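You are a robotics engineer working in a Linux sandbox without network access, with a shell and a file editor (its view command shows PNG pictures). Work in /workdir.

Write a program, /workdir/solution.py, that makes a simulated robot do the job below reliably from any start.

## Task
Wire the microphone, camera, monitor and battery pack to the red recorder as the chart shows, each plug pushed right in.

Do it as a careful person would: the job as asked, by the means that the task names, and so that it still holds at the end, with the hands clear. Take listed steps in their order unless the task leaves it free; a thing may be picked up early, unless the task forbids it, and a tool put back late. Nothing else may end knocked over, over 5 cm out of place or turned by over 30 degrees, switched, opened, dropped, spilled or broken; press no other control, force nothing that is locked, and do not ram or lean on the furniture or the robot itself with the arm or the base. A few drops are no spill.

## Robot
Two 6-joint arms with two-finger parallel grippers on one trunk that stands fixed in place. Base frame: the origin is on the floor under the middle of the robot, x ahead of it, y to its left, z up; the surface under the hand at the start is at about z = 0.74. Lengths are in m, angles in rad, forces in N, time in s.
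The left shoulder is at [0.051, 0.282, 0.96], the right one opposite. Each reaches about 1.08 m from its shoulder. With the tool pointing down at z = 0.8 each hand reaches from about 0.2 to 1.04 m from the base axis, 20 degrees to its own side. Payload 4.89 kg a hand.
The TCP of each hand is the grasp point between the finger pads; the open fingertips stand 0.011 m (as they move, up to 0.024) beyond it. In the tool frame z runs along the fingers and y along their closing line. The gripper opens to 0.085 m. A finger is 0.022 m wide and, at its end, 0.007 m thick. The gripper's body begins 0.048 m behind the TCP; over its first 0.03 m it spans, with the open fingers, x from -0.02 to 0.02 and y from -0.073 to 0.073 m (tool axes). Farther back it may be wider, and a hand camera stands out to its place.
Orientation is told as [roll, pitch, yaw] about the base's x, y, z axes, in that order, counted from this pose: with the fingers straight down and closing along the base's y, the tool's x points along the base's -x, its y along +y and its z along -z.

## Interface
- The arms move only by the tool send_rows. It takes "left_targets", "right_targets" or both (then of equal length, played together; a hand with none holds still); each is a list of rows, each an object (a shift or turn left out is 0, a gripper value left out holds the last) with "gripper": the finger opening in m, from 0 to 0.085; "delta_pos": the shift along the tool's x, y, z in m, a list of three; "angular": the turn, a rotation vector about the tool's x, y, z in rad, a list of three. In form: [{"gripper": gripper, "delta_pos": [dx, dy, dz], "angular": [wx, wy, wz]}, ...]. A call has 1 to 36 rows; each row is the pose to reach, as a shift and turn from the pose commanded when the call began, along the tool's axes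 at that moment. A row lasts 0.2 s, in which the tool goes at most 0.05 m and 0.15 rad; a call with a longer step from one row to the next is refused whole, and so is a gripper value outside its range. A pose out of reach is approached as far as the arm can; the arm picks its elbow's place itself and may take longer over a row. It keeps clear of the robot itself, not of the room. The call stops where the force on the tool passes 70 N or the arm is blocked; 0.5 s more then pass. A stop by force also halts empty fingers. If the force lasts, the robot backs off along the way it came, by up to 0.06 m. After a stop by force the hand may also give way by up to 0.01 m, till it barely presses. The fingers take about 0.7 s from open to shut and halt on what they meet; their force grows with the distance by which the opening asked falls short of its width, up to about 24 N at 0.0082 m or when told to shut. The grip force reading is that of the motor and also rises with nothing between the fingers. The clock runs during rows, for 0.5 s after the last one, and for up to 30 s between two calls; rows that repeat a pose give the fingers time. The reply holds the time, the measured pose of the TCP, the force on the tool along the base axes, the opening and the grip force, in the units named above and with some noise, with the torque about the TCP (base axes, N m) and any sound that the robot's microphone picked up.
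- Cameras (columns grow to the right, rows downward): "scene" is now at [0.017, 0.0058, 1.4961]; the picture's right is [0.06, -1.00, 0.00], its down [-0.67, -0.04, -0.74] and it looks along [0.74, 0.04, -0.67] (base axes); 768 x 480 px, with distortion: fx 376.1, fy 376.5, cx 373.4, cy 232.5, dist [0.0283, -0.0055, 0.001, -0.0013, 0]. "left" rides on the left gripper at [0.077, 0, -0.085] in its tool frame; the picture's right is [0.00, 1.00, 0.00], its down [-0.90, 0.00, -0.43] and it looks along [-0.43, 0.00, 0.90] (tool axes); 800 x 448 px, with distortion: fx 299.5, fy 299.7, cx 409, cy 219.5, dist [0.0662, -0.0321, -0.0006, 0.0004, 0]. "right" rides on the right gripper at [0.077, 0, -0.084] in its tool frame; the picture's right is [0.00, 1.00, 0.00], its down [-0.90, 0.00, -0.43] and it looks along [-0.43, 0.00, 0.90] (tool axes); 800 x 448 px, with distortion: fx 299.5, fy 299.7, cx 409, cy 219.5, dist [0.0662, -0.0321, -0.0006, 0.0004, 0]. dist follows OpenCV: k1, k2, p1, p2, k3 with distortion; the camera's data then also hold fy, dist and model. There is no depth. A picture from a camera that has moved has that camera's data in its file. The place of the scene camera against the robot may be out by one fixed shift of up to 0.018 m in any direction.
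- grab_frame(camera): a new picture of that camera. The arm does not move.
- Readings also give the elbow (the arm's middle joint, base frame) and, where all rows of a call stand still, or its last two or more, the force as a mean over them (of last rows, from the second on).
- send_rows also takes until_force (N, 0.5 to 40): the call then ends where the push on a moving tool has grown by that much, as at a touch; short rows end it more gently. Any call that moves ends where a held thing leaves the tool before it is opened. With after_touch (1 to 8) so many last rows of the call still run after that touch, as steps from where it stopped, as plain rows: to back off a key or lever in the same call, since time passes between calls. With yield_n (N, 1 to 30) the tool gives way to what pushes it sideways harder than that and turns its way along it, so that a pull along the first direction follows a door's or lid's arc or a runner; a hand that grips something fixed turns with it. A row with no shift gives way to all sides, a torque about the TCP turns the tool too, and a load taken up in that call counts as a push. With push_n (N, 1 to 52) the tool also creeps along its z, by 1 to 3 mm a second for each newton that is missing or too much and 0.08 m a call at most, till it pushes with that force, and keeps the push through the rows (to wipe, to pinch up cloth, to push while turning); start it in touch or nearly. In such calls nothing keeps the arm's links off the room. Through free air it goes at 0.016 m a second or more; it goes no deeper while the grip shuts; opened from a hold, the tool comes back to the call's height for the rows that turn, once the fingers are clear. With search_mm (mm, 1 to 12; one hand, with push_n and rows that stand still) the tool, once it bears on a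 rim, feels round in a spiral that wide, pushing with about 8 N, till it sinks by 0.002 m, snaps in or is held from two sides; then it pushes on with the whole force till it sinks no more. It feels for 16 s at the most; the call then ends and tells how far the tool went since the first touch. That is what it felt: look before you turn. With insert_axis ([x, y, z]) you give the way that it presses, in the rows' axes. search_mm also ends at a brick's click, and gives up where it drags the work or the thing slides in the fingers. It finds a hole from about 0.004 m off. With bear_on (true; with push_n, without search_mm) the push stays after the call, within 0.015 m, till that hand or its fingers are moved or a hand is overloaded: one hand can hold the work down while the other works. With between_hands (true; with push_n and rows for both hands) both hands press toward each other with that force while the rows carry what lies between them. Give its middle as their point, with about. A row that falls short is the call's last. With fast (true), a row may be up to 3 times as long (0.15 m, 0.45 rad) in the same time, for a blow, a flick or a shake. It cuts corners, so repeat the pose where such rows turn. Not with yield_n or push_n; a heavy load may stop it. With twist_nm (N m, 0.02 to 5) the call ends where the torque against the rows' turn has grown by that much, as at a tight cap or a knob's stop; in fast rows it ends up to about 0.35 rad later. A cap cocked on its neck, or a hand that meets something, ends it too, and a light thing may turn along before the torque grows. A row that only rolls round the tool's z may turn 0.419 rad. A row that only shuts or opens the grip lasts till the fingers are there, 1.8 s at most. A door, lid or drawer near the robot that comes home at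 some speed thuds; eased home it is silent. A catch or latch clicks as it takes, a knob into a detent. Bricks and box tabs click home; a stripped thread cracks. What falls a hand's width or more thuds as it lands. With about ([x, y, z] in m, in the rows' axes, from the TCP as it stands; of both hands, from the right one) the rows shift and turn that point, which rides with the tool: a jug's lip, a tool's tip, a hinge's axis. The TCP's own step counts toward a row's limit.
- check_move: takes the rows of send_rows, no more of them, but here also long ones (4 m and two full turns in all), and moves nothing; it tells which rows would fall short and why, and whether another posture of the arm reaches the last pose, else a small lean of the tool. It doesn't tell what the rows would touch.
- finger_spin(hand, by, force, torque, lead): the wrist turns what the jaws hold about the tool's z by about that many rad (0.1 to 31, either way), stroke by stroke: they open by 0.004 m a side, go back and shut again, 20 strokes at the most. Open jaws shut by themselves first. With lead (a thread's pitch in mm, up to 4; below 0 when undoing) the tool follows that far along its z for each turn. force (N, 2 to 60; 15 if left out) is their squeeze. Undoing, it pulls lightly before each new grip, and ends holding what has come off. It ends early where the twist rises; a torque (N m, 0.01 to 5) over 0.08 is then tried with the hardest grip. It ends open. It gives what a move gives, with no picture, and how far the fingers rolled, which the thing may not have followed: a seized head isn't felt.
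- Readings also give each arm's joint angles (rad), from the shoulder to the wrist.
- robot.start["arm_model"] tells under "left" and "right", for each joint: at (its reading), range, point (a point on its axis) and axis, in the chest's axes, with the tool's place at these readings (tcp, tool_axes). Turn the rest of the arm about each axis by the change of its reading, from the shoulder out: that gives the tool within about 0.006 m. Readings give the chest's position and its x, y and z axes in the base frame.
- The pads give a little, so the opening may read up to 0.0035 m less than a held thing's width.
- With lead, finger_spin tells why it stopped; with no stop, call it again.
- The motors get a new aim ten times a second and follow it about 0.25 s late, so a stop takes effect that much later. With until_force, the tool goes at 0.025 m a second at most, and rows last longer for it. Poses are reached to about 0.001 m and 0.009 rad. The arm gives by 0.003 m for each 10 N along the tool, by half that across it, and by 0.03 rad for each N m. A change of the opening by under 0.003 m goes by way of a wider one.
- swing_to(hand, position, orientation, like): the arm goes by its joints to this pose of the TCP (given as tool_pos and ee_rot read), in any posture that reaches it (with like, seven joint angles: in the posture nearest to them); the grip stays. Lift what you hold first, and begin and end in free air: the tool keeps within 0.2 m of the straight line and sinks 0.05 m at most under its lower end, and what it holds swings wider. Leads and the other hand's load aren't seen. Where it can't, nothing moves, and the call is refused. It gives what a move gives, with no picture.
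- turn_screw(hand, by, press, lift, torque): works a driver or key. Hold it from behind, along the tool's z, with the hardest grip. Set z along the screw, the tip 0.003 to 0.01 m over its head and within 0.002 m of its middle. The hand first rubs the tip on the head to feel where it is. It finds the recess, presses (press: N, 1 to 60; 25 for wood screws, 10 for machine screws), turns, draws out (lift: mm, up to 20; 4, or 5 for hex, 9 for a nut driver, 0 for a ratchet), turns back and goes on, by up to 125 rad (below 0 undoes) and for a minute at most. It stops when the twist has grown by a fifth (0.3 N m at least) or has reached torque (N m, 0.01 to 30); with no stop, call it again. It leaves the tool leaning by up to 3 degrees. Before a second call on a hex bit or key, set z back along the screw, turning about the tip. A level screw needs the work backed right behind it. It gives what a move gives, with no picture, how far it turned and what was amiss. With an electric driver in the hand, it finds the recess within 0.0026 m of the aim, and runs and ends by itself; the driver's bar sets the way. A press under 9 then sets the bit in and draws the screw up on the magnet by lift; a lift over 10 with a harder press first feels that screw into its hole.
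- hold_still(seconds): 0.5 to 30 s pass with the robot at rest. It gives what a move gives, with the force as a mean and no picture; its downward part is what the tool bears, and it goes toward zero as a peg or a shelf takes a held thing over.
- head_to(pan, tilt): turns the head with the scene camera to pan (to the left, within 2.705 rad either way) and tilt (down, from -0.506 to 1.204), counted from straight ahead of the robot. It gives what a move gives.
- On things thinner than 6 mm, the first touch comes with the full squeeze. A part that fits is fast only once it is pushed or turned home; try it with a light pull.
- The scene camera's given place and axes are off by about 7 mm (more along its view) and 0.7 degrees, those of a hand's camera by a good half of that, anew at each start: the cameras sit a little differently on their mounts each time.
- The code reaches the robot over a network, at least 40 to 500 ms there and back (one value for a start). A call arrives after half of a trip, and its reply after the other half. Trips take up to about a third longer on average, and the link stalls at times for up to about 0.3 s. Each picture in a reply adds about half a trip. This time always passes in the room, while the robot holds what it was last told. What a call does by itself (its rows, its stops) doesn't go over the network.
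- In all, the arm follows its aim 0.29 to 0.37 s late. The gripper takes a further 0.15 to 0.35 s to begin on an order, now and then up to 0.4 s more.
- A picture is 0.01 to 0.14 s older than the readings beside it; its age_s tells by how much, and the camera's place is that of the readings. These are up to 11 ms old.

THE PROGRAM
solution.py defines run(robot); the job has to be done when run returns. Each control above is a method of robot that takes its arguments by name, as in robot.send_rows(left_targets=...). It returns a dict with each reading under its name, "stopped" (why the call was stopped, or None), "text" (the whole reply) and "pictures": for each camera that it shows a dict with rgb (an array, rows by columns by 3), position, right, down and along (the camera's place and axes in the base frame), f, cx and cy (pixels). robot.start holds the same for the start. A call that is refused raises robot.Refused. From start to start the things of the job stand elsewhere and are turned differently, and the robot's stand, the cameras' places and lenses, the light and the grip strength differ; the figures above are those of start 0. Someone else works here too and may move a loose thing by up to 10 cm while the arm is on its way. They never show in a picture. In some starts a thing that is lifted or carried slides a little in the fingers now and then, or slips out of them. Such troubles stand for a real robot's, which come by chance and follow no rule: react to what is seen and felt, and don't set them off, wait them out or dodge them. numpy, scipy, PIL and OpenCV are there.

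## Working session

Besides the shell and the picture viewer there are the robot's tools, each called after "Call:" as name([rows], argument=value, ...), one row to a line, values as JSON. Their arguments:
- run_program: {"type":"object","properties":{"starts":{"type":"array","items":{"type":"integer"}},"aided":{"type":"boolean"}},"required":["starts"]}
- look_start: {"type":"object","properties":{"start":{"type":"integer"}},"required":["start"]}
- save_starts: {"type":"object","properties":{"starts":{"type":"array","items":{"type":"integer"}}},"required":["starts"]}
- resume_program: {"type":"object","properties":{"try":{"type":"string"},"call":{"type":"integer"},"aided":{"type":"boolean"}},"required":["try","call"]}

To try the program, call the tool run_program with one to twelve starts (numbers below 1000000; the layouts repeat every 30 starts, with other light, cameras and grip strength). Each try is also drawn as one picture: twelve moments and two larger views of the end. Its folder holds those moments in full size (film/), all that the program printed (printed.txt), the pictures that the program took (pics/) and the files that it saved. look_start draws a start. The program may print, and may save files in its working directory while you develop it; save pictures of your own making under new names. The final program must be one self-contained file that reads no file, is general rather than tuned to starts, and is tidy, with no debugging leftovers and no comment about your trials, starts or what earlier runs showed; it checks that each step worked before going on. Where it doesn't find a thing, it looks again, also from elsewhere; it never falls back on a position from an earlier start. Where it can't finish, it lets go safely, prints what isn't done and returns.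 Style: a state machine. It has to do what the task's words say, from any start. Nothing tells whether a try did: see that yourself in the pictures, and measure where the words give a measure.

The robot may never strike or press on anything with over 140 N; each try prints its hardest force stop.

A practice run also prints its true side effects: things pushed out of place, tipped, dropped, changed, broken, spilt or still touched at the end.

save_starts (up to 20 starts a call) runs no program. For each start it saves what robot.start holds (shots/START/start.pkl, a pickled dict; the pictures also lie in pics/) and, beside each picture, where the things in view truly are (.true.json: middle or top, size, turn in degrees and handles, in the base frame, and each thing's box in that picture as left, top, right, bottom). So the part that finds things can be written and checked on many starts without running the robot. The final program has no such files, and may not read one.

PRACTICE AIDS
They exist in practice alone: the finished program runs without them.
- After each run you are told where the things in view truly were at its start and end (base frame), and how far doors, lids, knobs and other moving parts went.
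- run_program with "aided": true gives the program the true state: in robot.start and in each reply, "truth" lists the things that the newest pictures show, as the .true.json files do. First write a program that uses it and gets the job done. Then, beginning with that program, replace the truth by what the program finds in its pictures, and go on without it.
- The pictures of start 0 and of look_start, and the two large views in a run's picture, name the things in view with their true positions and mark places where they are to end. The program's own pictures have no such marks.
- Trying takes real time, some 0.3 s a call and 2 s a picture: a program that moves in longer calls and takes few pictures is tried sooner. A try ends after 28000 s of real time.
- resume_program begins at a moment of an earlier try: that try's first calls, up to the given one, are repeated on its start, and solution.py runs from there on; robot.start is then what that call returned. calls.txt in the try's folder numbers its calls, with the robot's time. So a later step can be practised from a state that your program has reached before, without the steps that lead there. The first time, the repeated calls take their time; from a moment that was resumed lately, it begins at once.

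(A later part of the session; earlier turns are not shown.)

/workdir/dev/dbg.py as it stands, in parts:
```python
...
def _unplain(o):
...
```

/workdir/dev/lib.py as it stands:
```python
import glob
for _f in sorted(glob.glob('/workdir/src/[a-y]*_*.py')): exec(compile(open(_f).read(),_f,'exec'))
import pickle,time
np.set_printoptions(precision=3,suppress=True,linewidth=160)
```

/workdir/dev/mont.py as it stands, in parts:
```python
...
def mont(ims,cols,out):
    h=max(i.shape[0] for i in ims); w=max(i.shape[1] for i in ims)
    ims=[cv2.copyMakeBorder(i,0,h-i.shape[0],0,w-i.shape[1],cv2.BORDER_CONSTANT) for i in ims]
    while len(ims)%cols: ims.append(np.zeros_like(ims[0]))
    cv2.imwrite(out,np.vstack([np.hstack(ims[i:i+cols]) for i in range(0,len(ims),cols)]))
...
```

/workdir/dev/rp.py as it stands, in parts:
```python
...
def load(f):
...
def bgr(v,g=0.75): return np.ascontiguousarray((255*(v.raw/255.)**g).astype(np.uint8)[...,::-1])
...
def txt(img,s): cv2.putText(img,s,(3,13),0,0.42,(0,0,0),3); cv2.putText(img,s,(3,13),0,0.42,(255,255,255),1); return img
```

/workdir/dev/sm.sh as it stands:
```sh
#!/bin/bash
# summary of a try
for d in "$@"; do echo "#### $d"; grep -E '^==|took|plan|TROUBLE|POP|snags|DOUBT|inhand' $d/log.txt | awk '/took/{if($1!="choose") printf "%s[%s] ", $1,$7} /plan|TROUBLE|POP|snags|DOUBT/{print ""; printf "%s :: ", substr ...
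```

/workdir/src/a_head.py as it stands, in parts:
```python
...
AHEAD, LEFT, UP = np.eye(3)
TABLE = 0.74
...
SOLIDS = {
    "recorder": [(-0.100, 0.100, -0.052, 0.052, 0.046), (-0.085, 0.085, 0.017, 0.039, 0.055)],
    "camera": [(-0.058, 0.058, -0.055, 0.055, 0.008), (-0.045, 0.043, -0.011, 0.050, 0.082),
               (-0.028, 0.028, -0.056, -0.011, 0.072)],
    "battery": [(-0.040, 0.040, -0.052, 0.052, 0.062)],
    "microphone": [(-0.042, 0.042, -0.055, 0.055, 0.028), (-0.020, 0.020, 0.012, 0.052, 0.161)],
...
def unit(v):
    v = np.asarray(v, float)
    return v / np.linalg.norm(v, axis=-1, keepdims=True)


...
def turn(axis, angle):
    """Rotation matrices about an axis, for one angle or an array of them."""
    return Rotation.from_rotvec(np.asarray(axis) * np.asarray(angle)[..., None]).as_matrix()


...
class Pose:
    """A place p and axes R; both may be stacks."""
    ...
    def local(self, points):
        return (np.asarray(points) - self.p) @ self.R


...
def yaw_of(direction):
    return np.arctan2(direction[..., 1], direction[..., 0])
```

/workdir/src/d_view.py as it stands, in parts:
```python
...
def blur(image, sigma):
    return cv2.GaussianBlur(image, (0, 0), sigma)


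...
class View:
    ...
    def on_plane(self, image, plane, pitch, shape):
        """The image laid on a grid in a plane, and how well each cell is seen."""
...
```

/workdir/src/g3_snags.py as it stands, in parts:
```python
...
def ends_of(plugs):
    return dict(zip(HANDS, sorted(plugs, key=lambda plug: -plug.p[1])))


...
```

```bash
cd /workdir; cat dev/rp.py; cat dev/mont.py; sed -n '/== take_caught/,/== survey/p' runs/025_start66/log.txt | cut -c1-170 | head -110
```

```text
# after lib.py: replay of saved states
import glob,sys,re; sys.path.insert(0,'/workdir/dev')
from mont import mont
_ALL=[s for p in WIRING.values() for s in p]; RELIEF=0.01; _src=open('/workdir/dev/dbg.py').read(); exec(_src[_src.index('def _plain'):_src.index('class _Robot')])
class _R: pass
def load(f):
    d=pickle.load(open(f,'rb')); b,a=_unplain(d['before']),_unplain(d['after']); V=[]
    for cam,p,rd,tr in d['pics']:
        p=dict(p); p['rgb']=cv2.imdecode(p['rgb'],1); ro=_R(); ro.start=rd; A=Arms(ro); balls=[]
        for h in HANDS:
            c,rad,_=arm_balls(h,stack([A.pose(h)]),hand_balls(A.opening(h)) if h!=cam else np.zeros((0,4))); balls.append(np.column_stack([c[0],rad]))
        v=View(cam,p,A.pose(cam),A.opening(cam),np.concatenate(balls)); v.truth=tr or []; v.reading=rd
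        V.append(v.calibrate(a['mounts'][cam]) if a['mounts'] else v)
    return b,a,V
def bgr(v,g=0.75): return np.ascontiguousarray((255*(v.raw/255.)**g).astype(np.uint8)[...,::-1])
def wire(img,v,plug,kind,col=(0,255,0),k=1,o=(0,0)):
    c=np.array(list(itertools.product((-1,1),repeat=3)))*[THICK/2,kind.width/2,BODY/2]
    q=(v.project(plug.points(c))[0]+0.5-o)*k-0.5
    for i,j in itertools.combinations(range(8),2):
        if bin(i^j).count('1')==1: cv2.line(img,tuple(np.int32(q[i]*16)),tuple(np.int32(q[j]*16)),col,1,cv2.LINE_AA,4)
    t=(v.project(plug.points([(0,0,BODY/2),(0,0,BODY/2+kind.tip)]))[0]+0.5-o)*k-0.5
    cv2.line(img,tuple(np.int32(t[0]*16)),tuple(np.int32(t[1]*16)),col,1,cv2.LINE_AA,4)
def txt(img,s): cv2.putText(img,s,(3,13),0,0.42,(0,0,0),3); cv2.putText(img,s,(3,13),0,0.42,(255,255,255),1); return img
import cv2,sys,numpy as np
def mont(ims,cols,out):
    h=max(i.shape[0] for i in ims); w=max(i.shape[1] for i in ims)
    ims=[cv2.copyMakeBorder(i,0,h-i.shape[0],0,w-i.shape[1],cv2.BORDER_CONSTANT) for i in ims]
    while len(ims)%cols: ims.append(np.zeros_like(ims[0]))
    cv2.imwrite(out,np.vstack([np.hstack(ims[i:i+cols]) for i in range(0,len(ims),cols)]))
if __name__=='__main__':
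    ims=[]
    for f in sys.argv[3:]:
        im=cv2.imread(f); cv2.putText(im,f.split('/')[-1],(5,20),0,0.6,(0,255,0),1); ims.append(im)
    mont(ims,int(sys.argv[2]),sys.argv[1])
== take_caught (call 18)
19 t52 l n6  p[ 580.   359.8 1030.1] F[0.  0.2 0.8] T0.06 w0.0003   
20 t57 r n10  p[ 687.  -318.2  799.2] F[-0.5 -0.6  0.7] T0.02 w0.0299   
22 t58 r n2  p[ 687.6 -318.4  785.4] F[ 0.4  1.  -0.2] T0.01 w0.0299   
23 t60 r n2  p[ 685.2 -319.4  785.6] F[ 0.  -0.4  0.6] T0.04 w0.0299   
24 t61 r n2  p[ 686.3 -319.2  784.5] F[ 0.1 -0.3 -0.2] T0.03 w0.0299   
25 t62 r n2 until=5 p[ 686.5 -320.2  764.5] F[-0.3 -0.3 -0.9] T0.06 w0.0299   
26 t64 r n1  p[ 686.5 -320.7  764.5] F[ 0.5 -0.4  0.1] T0.02 w0.0208   
27 t65 r n1  p[ 686.4 -320.7  765.5] F[ 0.  -1.3  0. ] T0.04 w0.0208   
   plan right blue ('shift', array([ 0.4, -0.1, -0.6]), array([ 0.4, -0.9,  0. ])) cost 0.0/0.0 pitch 90 roll 0 plug [ 685.9 -320.5  747.1] [-0.22 -0.98  0.04] w 0.021
   take_caught took 67s cpu 6s file 3
== hold_thing (call 27)
28 t70 l n15  p[632.  -97.9 840.4] F[-0.8  0.2  0.1] T0.04 w0.0003   
29 t72 l n2 until=6 p[ 646.9 -107.4  812.2] F[ 1.7 -0.6  1.6] T0.02 w0.0003  stopped in row 2 (left hand): the force on the tool changed by as much as was asked; the comm
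30 t73 l n1  p[ 647.3 -107.7  812. ] F[-3.   2.8  8.9] T0.08 w0.0003   
   hold_thing took 16s cpu 1s file 3
== draw_out (call 30)
31 t74 r n1  p[ 686.2 -320.6  765.7] F[ 0.   0.6 -0.3] T0.05 w0.0208   
32 t78 r n10  p[ 724.8 -304.9  773.7] F[ 0.7 -0.8 -0.4] T0.03 w0.0208   
33 t80 r n10  p[ 762.8 -288.4  782.5] F[-0.7  0.6 -0.4] T0.05 w0.0208   
34 t82 r n6  p[ 787.5 -272.7  783.7] F[-0.3  1.2 -1.2] T0.04 w0.0215   
35 t85 r n6  p[ 812.2 -256.9  785.9] F[-3.2  0.8 -2.4] T0.04 w0.0215   
36 t86 r n2  p[ 824.9 -234.5  794.2] F[-2.7  0.4 -2.2] T0.07 w0.0215   
37 t88 r n3  p[ 840.2 -211.8  805.2] F[-4.3 -0.9 -3.8] T0.09 w0.0215   
38 t89 r n3  p[ 840.6 -193.   831.2] F[-3.8 -1.7 -4.6] T0.16 w0.0215   
39 t91 r n3  p[ 840.4 -173.2  858.2] F[-2.7 -2.  -3.8] T0.14 w0.0215   
40 t92 r n3  p[ 840.5 -150.8  886.1] F[-1.4 -1.9 -4.2] T0.17 w0.0215   
41 t94 r n3  p[ 833.5 -131.9  914. ] F[-0.8 -2.1 -4. ] T0.17 w0.0215   
42 t95 r n3  p[ 825.3 -112.9  936.7] F[-0.4 -2.9 -4.2] T0.20 w0.0215   
43 t96 r n3  p[817.7 -91.8 966.6] F[ 0.1 -1.3 -4.2] T0.17 w0.0208   
44 t98 r n4  p[ 806.9  -71.4 1006.2] F[ 0.3 -2.2 -4.6] T0.15 w0.0208   
45 t100 r n4  p[ 797.3  -52.3 1046.6] F[ 0.7 -1.7 -3.9] T0.18 w0.0208   
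46 t102 l n4  p[627.  -88.9 859.9] F[ 0.3  0.7 -0.9] T0.03 w0.0003   
47 t105 l n14  p[ 580.7  361.  1029.5] F[-0.1 -0.1  0. ] T0.05 w0.0003   
   draw_out took 551s cpu 37s file 3
== lay_down (call 47)
48 t112 r n11  p[ 681.8 -322.4  786.4] F[ 0.3 -0.4 -0.1] T0.02 w0.0212   
49 t115 r n1 until=4 p[ 686.8 -321.8  765.4] F[ 0.4 -1.2  0.7] T0.05 w0.0209   
   lay_down took 17s cpu 2s file 3
== let_go (call 49)
50 t117 r n1  p[ 686.5 -321.9  764. ] F[-0.7  0.2  0.7] T0.03 w0.0311   
51 t120 r n4  p[ 687.4 -320.2  824. ] F[-0.4  0.   0.4] T0.04 w0.0311   
52 t128 r n20  p[ 759.5 -327.  1012. ] F[-0.1  0.3  0.2] T0.05 w0.0311   
   let_go took 13s cpu 2s file 4
== survey (call 52)
== take_caught (call 70)
71 t203 r n6  p[ 580.5 -361.2 1028.7] F[ 0.5  0.2 -0.2] T0.04 w0.0001   
72 t210 l n14  p[937.7 150.5 797.8] F[-0.3 -0.4  0. ] T0.02 w0.0219   
74 t214 l n2  p[939.2 152.3 786.7] F[ 1.4 -0.5 -0.3] T0.02 w0.0219   
75 t216 l n2 until=5 p[940.9 153.3 767.3] F[ 0.1  0.2 -0.1] T0.06 w0.0219   
76 t219 l n1  p[940.9 153.3 767.5] F[-0.5 -0.2  0.5] T0.03 w0.0129   
77 t221 l n1  p[940.7 153.  768.7] F[-0.3 -0.3  0.6] T0.02 w0.0129   
   plan left red ('shift', array([-161.4,  -30.1,    0. ]), array([-0.1,  1. ,  0. ])) cost 1.8/1.8 pitch 90 roll -6 plug [943.8 152.6 746.5] [-0.08  1.    0.  ] w 0.013
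   take_caught took 54s cpu 6s file 7
== lead_round (call 77)
78 t229 r n14  p[ 954.9 -369.8  802.7] F[-0.9 -0.4 -0.6] T0.01 w0.0221   
80 t234 r n2  p[ 955.2 -366.1  784.7] F[ 0.3 -0.4  0.3] T0.06 w0.0221   
81 t236 r n2  p[ 954.1 -366.6  785.8] F[1.2 0.2 0.5] T0.03 w0.0221   
82 t238 r n2 until=5 p[ 953.7 -364.1  765.9] F[-0.6  0.6  0.8] T0.01 w0.0221   
83 t240 r n1  p[ 953.7 -364.   766.1] F[ 0.1 -0.1  0. ] T0.03 w0.0129   
84 t243 l n1 until=3 p[941.2 126.8 767.7] F[ 0.2  2.1 -0.1] T0.06 w0.0131   
85 t249 r n16  p[ 929.4 -356.3  772. ] F[12.5  7.7  6.6] T1.94 w0.0129   
86 t254 r n12  p[ 907.6 -337.2  766.5] F[ 3.1 -1.9  7.5] T0.10 w0.0129   
87 t260 r n14  p[ 905.5 -302.5  765.9] F[-0.6 -5.9  6. ] T0.16 w0.0129   
88 t264 r n8  p[ 907.6 -264.6  766. ] F[-1.1 -6.4  3.5] T0.17 w0.0129   
89 t267 r n4  p[ 907.6 -223.9  773.5] F[-0.5 -3.1 -0.4] T0.09 w0.0129   
90 t270 r n4  p[ 909.8 -175.2  777.8] F[-0.4 -3.4 -1.4] T0.14 w0.0129   
91 t275 r n12  p[ 911.6 -216.2  777.2] F[0.  1.7 0.7] T0.05 w0.0131   
92 t280 r n12  p[ 910.9 -264.4  774. ] F[-1.1  2.7  0.8] T0.08 w0.0131   
93 t284 r n13  p[ 910.4 -309.6  770.7] F[-0.2  0.4  1.6] T0.09 w0.0131   
94 t286 r n1  p[ 910.4 -309.1  770.7] F[-0.4  0.3 -0.1] T0.02 w0.0235   
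95 t288 r n4  p[ 903.9 -318.   830.5] F[0.3 0.  0.2] T0.01 w0.0235   
   lead_round took 146s cpu 6s file 8
== hold_thing (call 95)
96 t296 r n11  p[ 938.5 -102.3  829.1] F[-0.1  0.1  0.1] T0.02 w0.0000   
97 t299 r n2 until=6 p[948.4 -91.5 809.6] F[ 0.   0.1 -0.2] T0.04 w0.0000  stopped in row 2 (right hand): the force on the tool changed by as much as was asked; the comma
   hold_thing took 19s cpu 3s file 8
== draw_out (call 97)
98 t301 l n2  p[941.5 152.5 769.1] F[-0.6 -0.2 -0.3] T0.06 w0.0131   
99 t304 l n3  p[923.6 142.  767.5] F[ 0.9 -0.3  0.2] T0.02 w0.0131   
100 t307 l n6  p[909.6 135.9 782. ] F[ 1.2 -0.4 -0.8] T0.02 w0.0131   
101 t312 l n17  p[889.5 114.2 783.1] F[-0.3  0.2  0. ] T0.01 w0.0131   
102 t318 l n17  p[869.7  93.2 786. ] F[ 0.9  0.  -0.5] T0.04 w0.0130   
103 t321 l n3  p[851.6  63.  793.7] F[ 4.8  3.6 -2.6] T0.21 w0.0126   
104 t323 l n3  p[830.1  31.2 800.1] F[ 0.2  0.2 -0.1] T0.04 w0.0132   
105 t326 l n4  p[804.8  -3.6 817.6] F[ 0.2  0.2 -0.1] T0.03 w0.0132   
106 t329 l n4  p[780.6 -38.8 835.5] F[-0.2 -0.5 -0.5] T0.03 w0.0132   
107 t332 l n4  p[740.2 -63.  846. ] F[-0.2  0.7  0.2] T0.04 w0.0132   
108 t335 l n4  p[698.6 -87.7 857.9] F[ 0.2  0.1 -1. ] T0.08 w0.0126   
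109 t338 l n4  p[651.7 -98.3 859.9] F[ 7.1 -0.5 -2.1] T0.05 w0.0126   
110 t340 l n4  p[ 603.4 -110.3  867.4] F[ 8.4 -2.2 -3.2] T0.10 w0.0126   
111 t343 l n3  p[ 563.5 -109.6  867.2] F[ 8.4 -1.2 -3. ] T0.14 w0.0126   
112 t345 l n3  p[ 521.3 -110.6  867.7] F[ 0.1  0.2 -0.6] T0.05 w0.0126   
113 t347 l n3  p[ 482.3 -107.8  866.3] F[-0.2 -0.2 -0.5] T0.01 w0.0126   
114 t351 r n4  p[ 931.  -114.5  861.2] F[ 0.3  0.9 -0.5] T0.04 w0.0000   
115 t358 r n14  p[ 580.  -362.2 1029.2] F[-0.5 -0.3 -0.2] T0.02 w0.0000   
   draw_out took 120s cpu 4s file 8
== lay_down (call 115)
116 t365 l n18  p[773.6 125.9 876.1] F[0.  0.4 0.1] T0.03 w0.0134   
117 t371 l n4 until=4 p[779.3 120.1 790.1] F[ 0.6 -1.2  0. ] T0.03 w0.0134   
118 t374 l n1 until=4 p[782.1 122.4 767.7] F[-0.3  0.4  0.2] T0.02 w0.0134   
   lay_down took 30s cpu 2s file 8
== let_go (call 118)
119 t376 l n1  p[782.1 122.4 767.8] F[ 0.8 -0.7  0.4] T0.03 w0.0232   
120 t379 l n4  p[774.4 123.  827.7] F[ 0.6 -0.8  0.8] T0.02 w0.0232   
121 t384 l n2 until=4 p[764.1 117.2 863.4] F[0.4 1.  0.5] T0.04 w0.0232   
122 t389 l n16  p[ 765.3  113.8 1009.4] F[ 0.  -0.4  0. ] T0.04 w0.0232   
   let_go took 16s cpu 1s file 9
== survey (call 122)
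```

View /workdir/runs/025_start66/film.png

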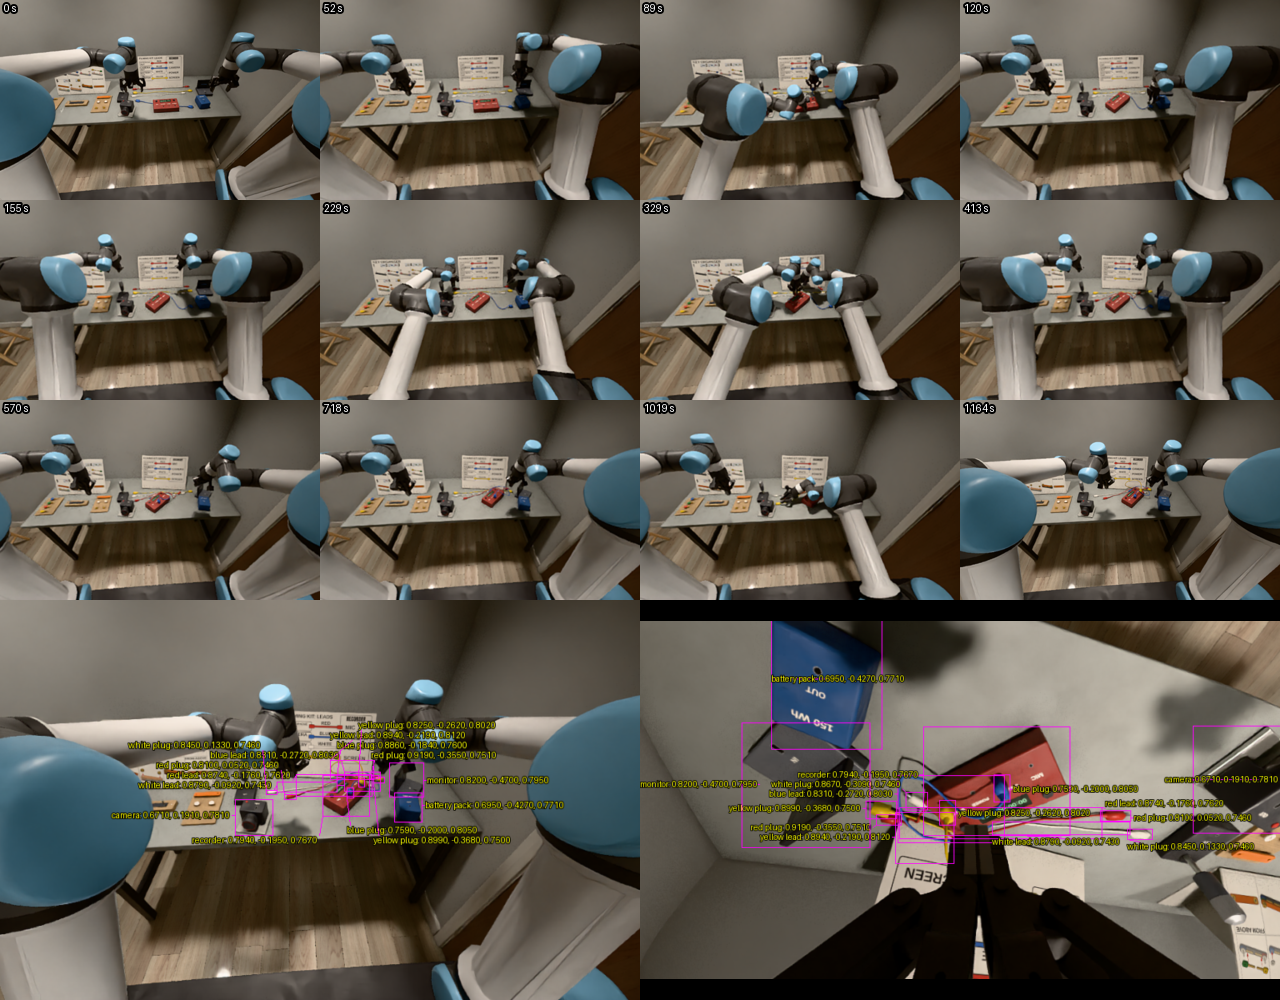

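```bash
cd /workdir; cat > dev/tv.py <<'E'
# top views of saved states: python3 dev/tv.py RUN:START:N ...
exec(open('dev/lib.py').read()); exec(open('dev/rp.py').read())
ims=[]
for arg in sys.argv[1:]:
    r,s,*ns=arg.split(':')
    for n in ns:
        f=glob.glob(f'runs/{int(r):03d}_start{s}/{int(n):03d}_*.pkl')[0]; b,a,V=load(f); sc=a['scene']; room=sc.room; k=0.0014
        c=room.chart.p; plane=Pose(np.array([c[0]+0.06,c[1]+0.45,TABLE+0.004]),np.array([[0,-1,0],[-1,0,0],[0,0,-1.]]).T); shape=(int(0.9/k),int(0.48/k))
        plane=Pose(np.array([c[0]-0.42,c[1]+0.45,TABLE+0.004]),turn(UP,-np.pi/2))
        best=np.zeros(shape[::-1]); out=np.zeros((*shape[::-1],3),np.uint8)
        for v in V:
            laid,w=v.on_plane(bgr(v),plane,k,shape); w=cv2.blur(w,(15,15))*(w>0); out[w>best]=laid[w>best]; best=np.maximum(best,w)
        out=np.ascontiguousarray(out[::-1])
        px=lambda p:(int(plane.local(p)[0]/k),shape[1]-int(plane.local(p)[1]/k))
        for col,B in dict(red=(0,0,255),blue=(255,80,0),yellow=(0,255,255),white=(255,255,255)).items():
            for p in sc.loose.get(col,[]): cv2.arrowedLine(out,px(p.p-0.015*p.R[:,2]),px(p.p+0.03*p.R[:,2]),(0,255,0),1,tipLength=.2)
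        ims.append(txt(out,f'{s} {f.split("/")[-1][:-4]}'))
mont(ims,2,'view/a.png')
E
python3 dev/tv.py 25:66:1:5:10:15 25:89:1:5:9:13
```

```text
(no output)
```

View /workdir/view/a.png

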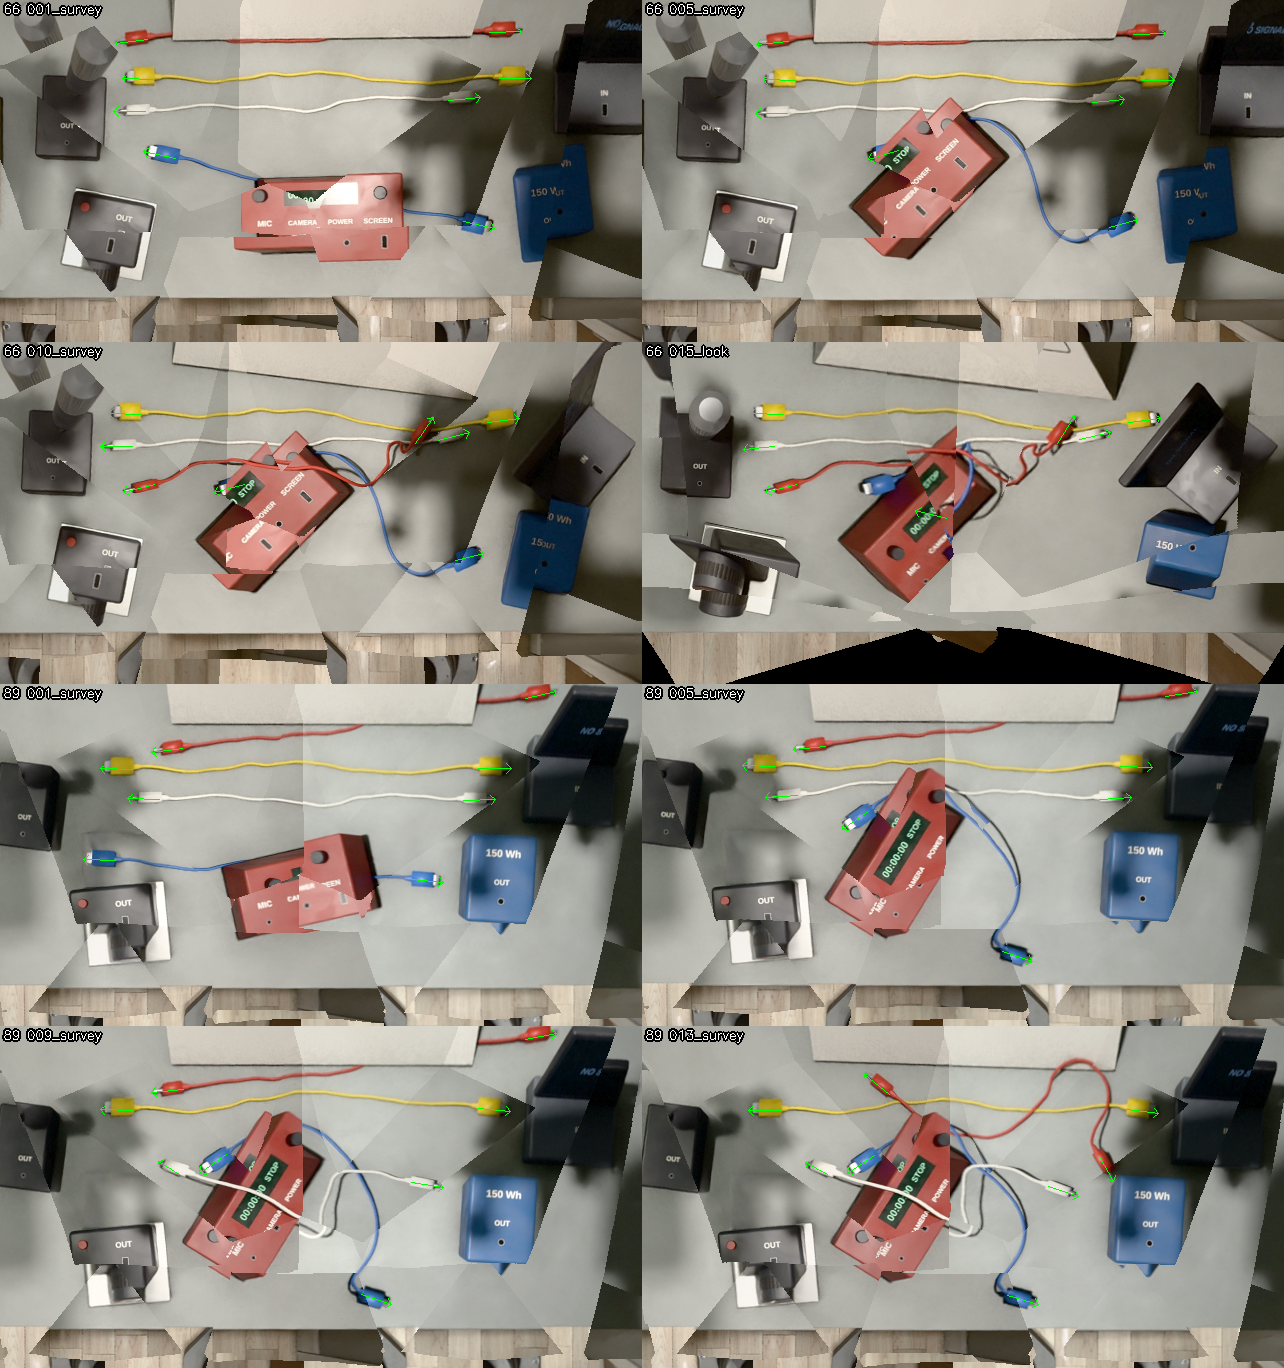

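```bash
cd /workdir; cat > /tmp/q.py <<'E'
exec(open('dev/lib.py').read()); exec(open('dev/rp.py').read())
for s in (6,8,29):
    sc,sn=_unplain(pickle.load(open(f'data/snag{s}.pkl','rb'))); x=sn[0]; P=sc.room.devices[x.thing]; E=ends_of(sc.loose[x.colour])
    a,b=P.local(E['left'].p)[:2],P.local(E['right'].p)[:2]; _,hu,_,hv,_=SOLIDS[x.thing][0]
    d=unit(b-a); n=np.array([-d[1],d[0]]); print(s,x.thing,P.p,np.degrees(yaw_of(P.R[:,0])),a,b,'angle',np.degrees(np.arctan2(d[1],d[0])),'centre dist',a@n, 'v at ends',[a[1]+(u-a[0])*d[1]/d[0] for u in(-hu,hu)],'chart',sc.room.chart.p)
    for t in range(-30,1,5):
        C=(turn(UP,np.radians(t))[:2,:2]@(np.array([[1,1],[-1,1]])*[hu,hv]).T).T; print('  turn',t,'need',round(1000*((C@n).max()-a@n+0.003)),end='')
    print(); print({k:v.p[:2] for k,v in sc.room.devices.items()})
E
python3 /tmp/q.py; python3 dev/tv.py 25:68:1:5:10:14:19:23:27:36
```

```text
6 recorder [ 0.697 -0.118  0.74 ] -88.3731495057007 [-0.227  0.091] [ 0.206 -0.017] angle -13.979694394684657 centre dist 0.03359922466319652 v at ends [np.float64(0.059519922078594086), np.float64(0.009729601007471222)] chart [ 0.942 -0.109  0.74 ]
  turn -30 need 47  turn -25 need 40  turn -20 need 32  turn -15 need 23  turn -10 need 28  turn -5 need 36  turn 0 need 44
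{'recorder': array([ 0.697, -0.118]), 'camera': array([0.671, 0.191]), 'battery': array([ 0.714, -0.426]), 'microphone': array([0.829, 0.243]), 'monitor': array([ 0.865, -0.496])}
8 battery [ 0.813 -0.28   0.74 ] -78.19567206626706 [-0.296  0.173] [ 0.11 -0.01] angle -24.305791225501594 centre dist 0.03568215464785102 v at ends [np.float64(0.05721813306162973), np.float64(0.02108701300288901)] chart [ 1.046 -0.065  0.74 ]
  turn -30 need 23  turn -25 need 20  turn -20 need 22  turn -15 need 25  turn -10 need 28  turn -5 need 30  turn 0 need 31
{'recorder': array([ 0.802, -0.096]), 'camera': array([0.767, 0.131]), 'battery': array([ 0.813, -0.28 ]), 'microphone': array([0.844, 0.271]), 'monitor': array([ 0.839, -0.518])}
29 recorder [ 0.721 -0.007  0.74 ] -77.01914764384738 [-0.257  0.101] [ 0.169 -0.027] angle -16.663358788873335 centre dist 0.022992715443313196 v at ends [np.float64(0.05393233879442513), np.float64(-0.005931149258484994)] chart [ 0.946 -0.037  0.74 ]
  turn -30 need 54  turn -25 need 46  turn -20 need 38  turn -15 need 35  turn -10 need 43  turn -5 need 51  turn 0 need 58
{'recorder': array([ 0.721, -0.007]), 'camera': array([0.67 , 0.236]), 'battery': array([ 0.731, -0.27 ]), 'microphone': array([0.832, 0.378]), 'monitor': array([ 0.864, -0.382])}
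```

View /workdir/view/a.png

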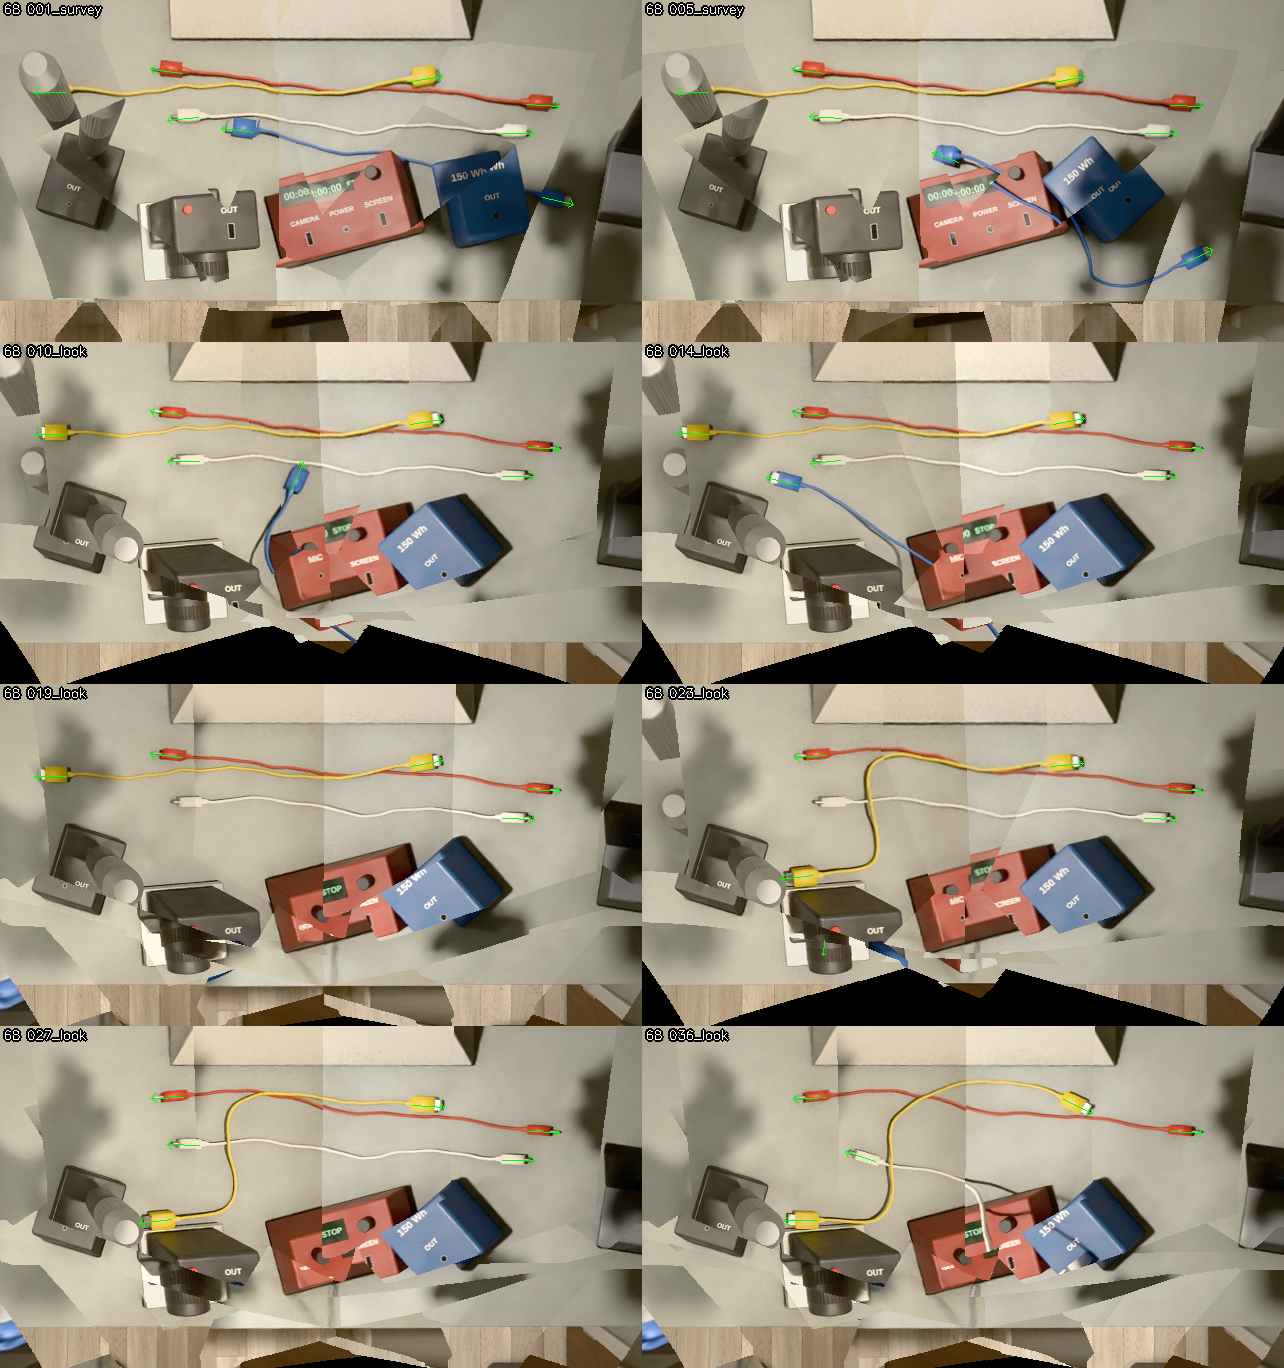

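```bash
cd /workdir; dev/sm.sh runs/025_start67 | cut -c1-250; python3 dev/tv.py 25:67:6:10:15:19:23:27:31:35
```

```text
#### runs/025_start67
survey[1] 
 plan right blue blue plug in recorder CAMERA cost 5.3/8.8 pitch 65 roll 7 plug [ 920.4 -347.7 747. ] [ 0.01 -1. 0.03] w 0.021 :: take[3] inhand err [ 0.1 -0.2 1.7] mouth moved [-0.5 2.3 0. ] aim[4] insert[4] let_go[5] look[6] 
 plan left blue ('shift', ([-160. , 120. , -1.7]), ([ 0.9, -0.4, 0. ])) cost 7.5/38.8 pitch 90 roll -12 plug [915.2 55.4 748.2] [ 0.95 0.3 -0.09] w 0.0 :: take[8] lay_down[8] let_go[9] look[10] 
 plan right blue blue plug in camera OUT cost 1.2/5.6 pitch 35 roll 0 plug [758.4 169.5 750.7] [ 0.94 -0.3 -0.13] w 0.021 :: take[12] inhand err [-0. -0.3 -1. ] mouth moved [-0.1 1.8 0. ] aim[13] insert[13] let_go[14] look[15] 
 plan left yellow ('shift', ([-100. , -210. , -0.6]), ([0.4, 0.9, 0. ])) cost 11.0/45.6 pitch 120 roll -6 plug [1002.1 143. 747.1] [0.08 1. 0.02] w 0.0 :: take[17] lay_down[17] let_go[18] look[19] 
 plan right yellow ('shift', ([20. , 0. , -1.8]), ([0.1, 1. , 0. ])) cost 7.2/26.6 pitch 60 roll 12 plug [896.7 -67. 748.3] [0.42 0.91 0.07] w 0.021 :: take[21] lay_down[21] let_go[22] look[23] 
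 plan right yellow ('shift', ([ 60. , -210. , -2.5]), ([-0.1, 1. , 0. ])) cost 4.4/32.7 pitch 90 roll 0 plug [865.4 -3.3 749. ] [-0.08 0.99 0.12] w 0. :: take[25] lay_down[25] let_go[26] look[27] 
 plan right yellow ('shift', ([20., 0., -4.]), ([-0.3, 1. , 0. ])) cost 8.5/27.9 pitch 93 roll 0 plug [ 890.1 -222.4 750.5] [-0.57 0.82 0.02] w 0.006 :: take[29] lay_down[29] let_go[30] look[31] 
 plan right yellow ('shift', ([ -0. , 180. , -0.6]), ([-0.2, 1. , 0. ])) cost 8.7/31.5 pitch 85 roll 0 plug [ 892.5 -228.3 747.1] [-0.56 0.83 0.03] w 0. :: take[33] lay_down[33] let_go[34] look[35] 
```

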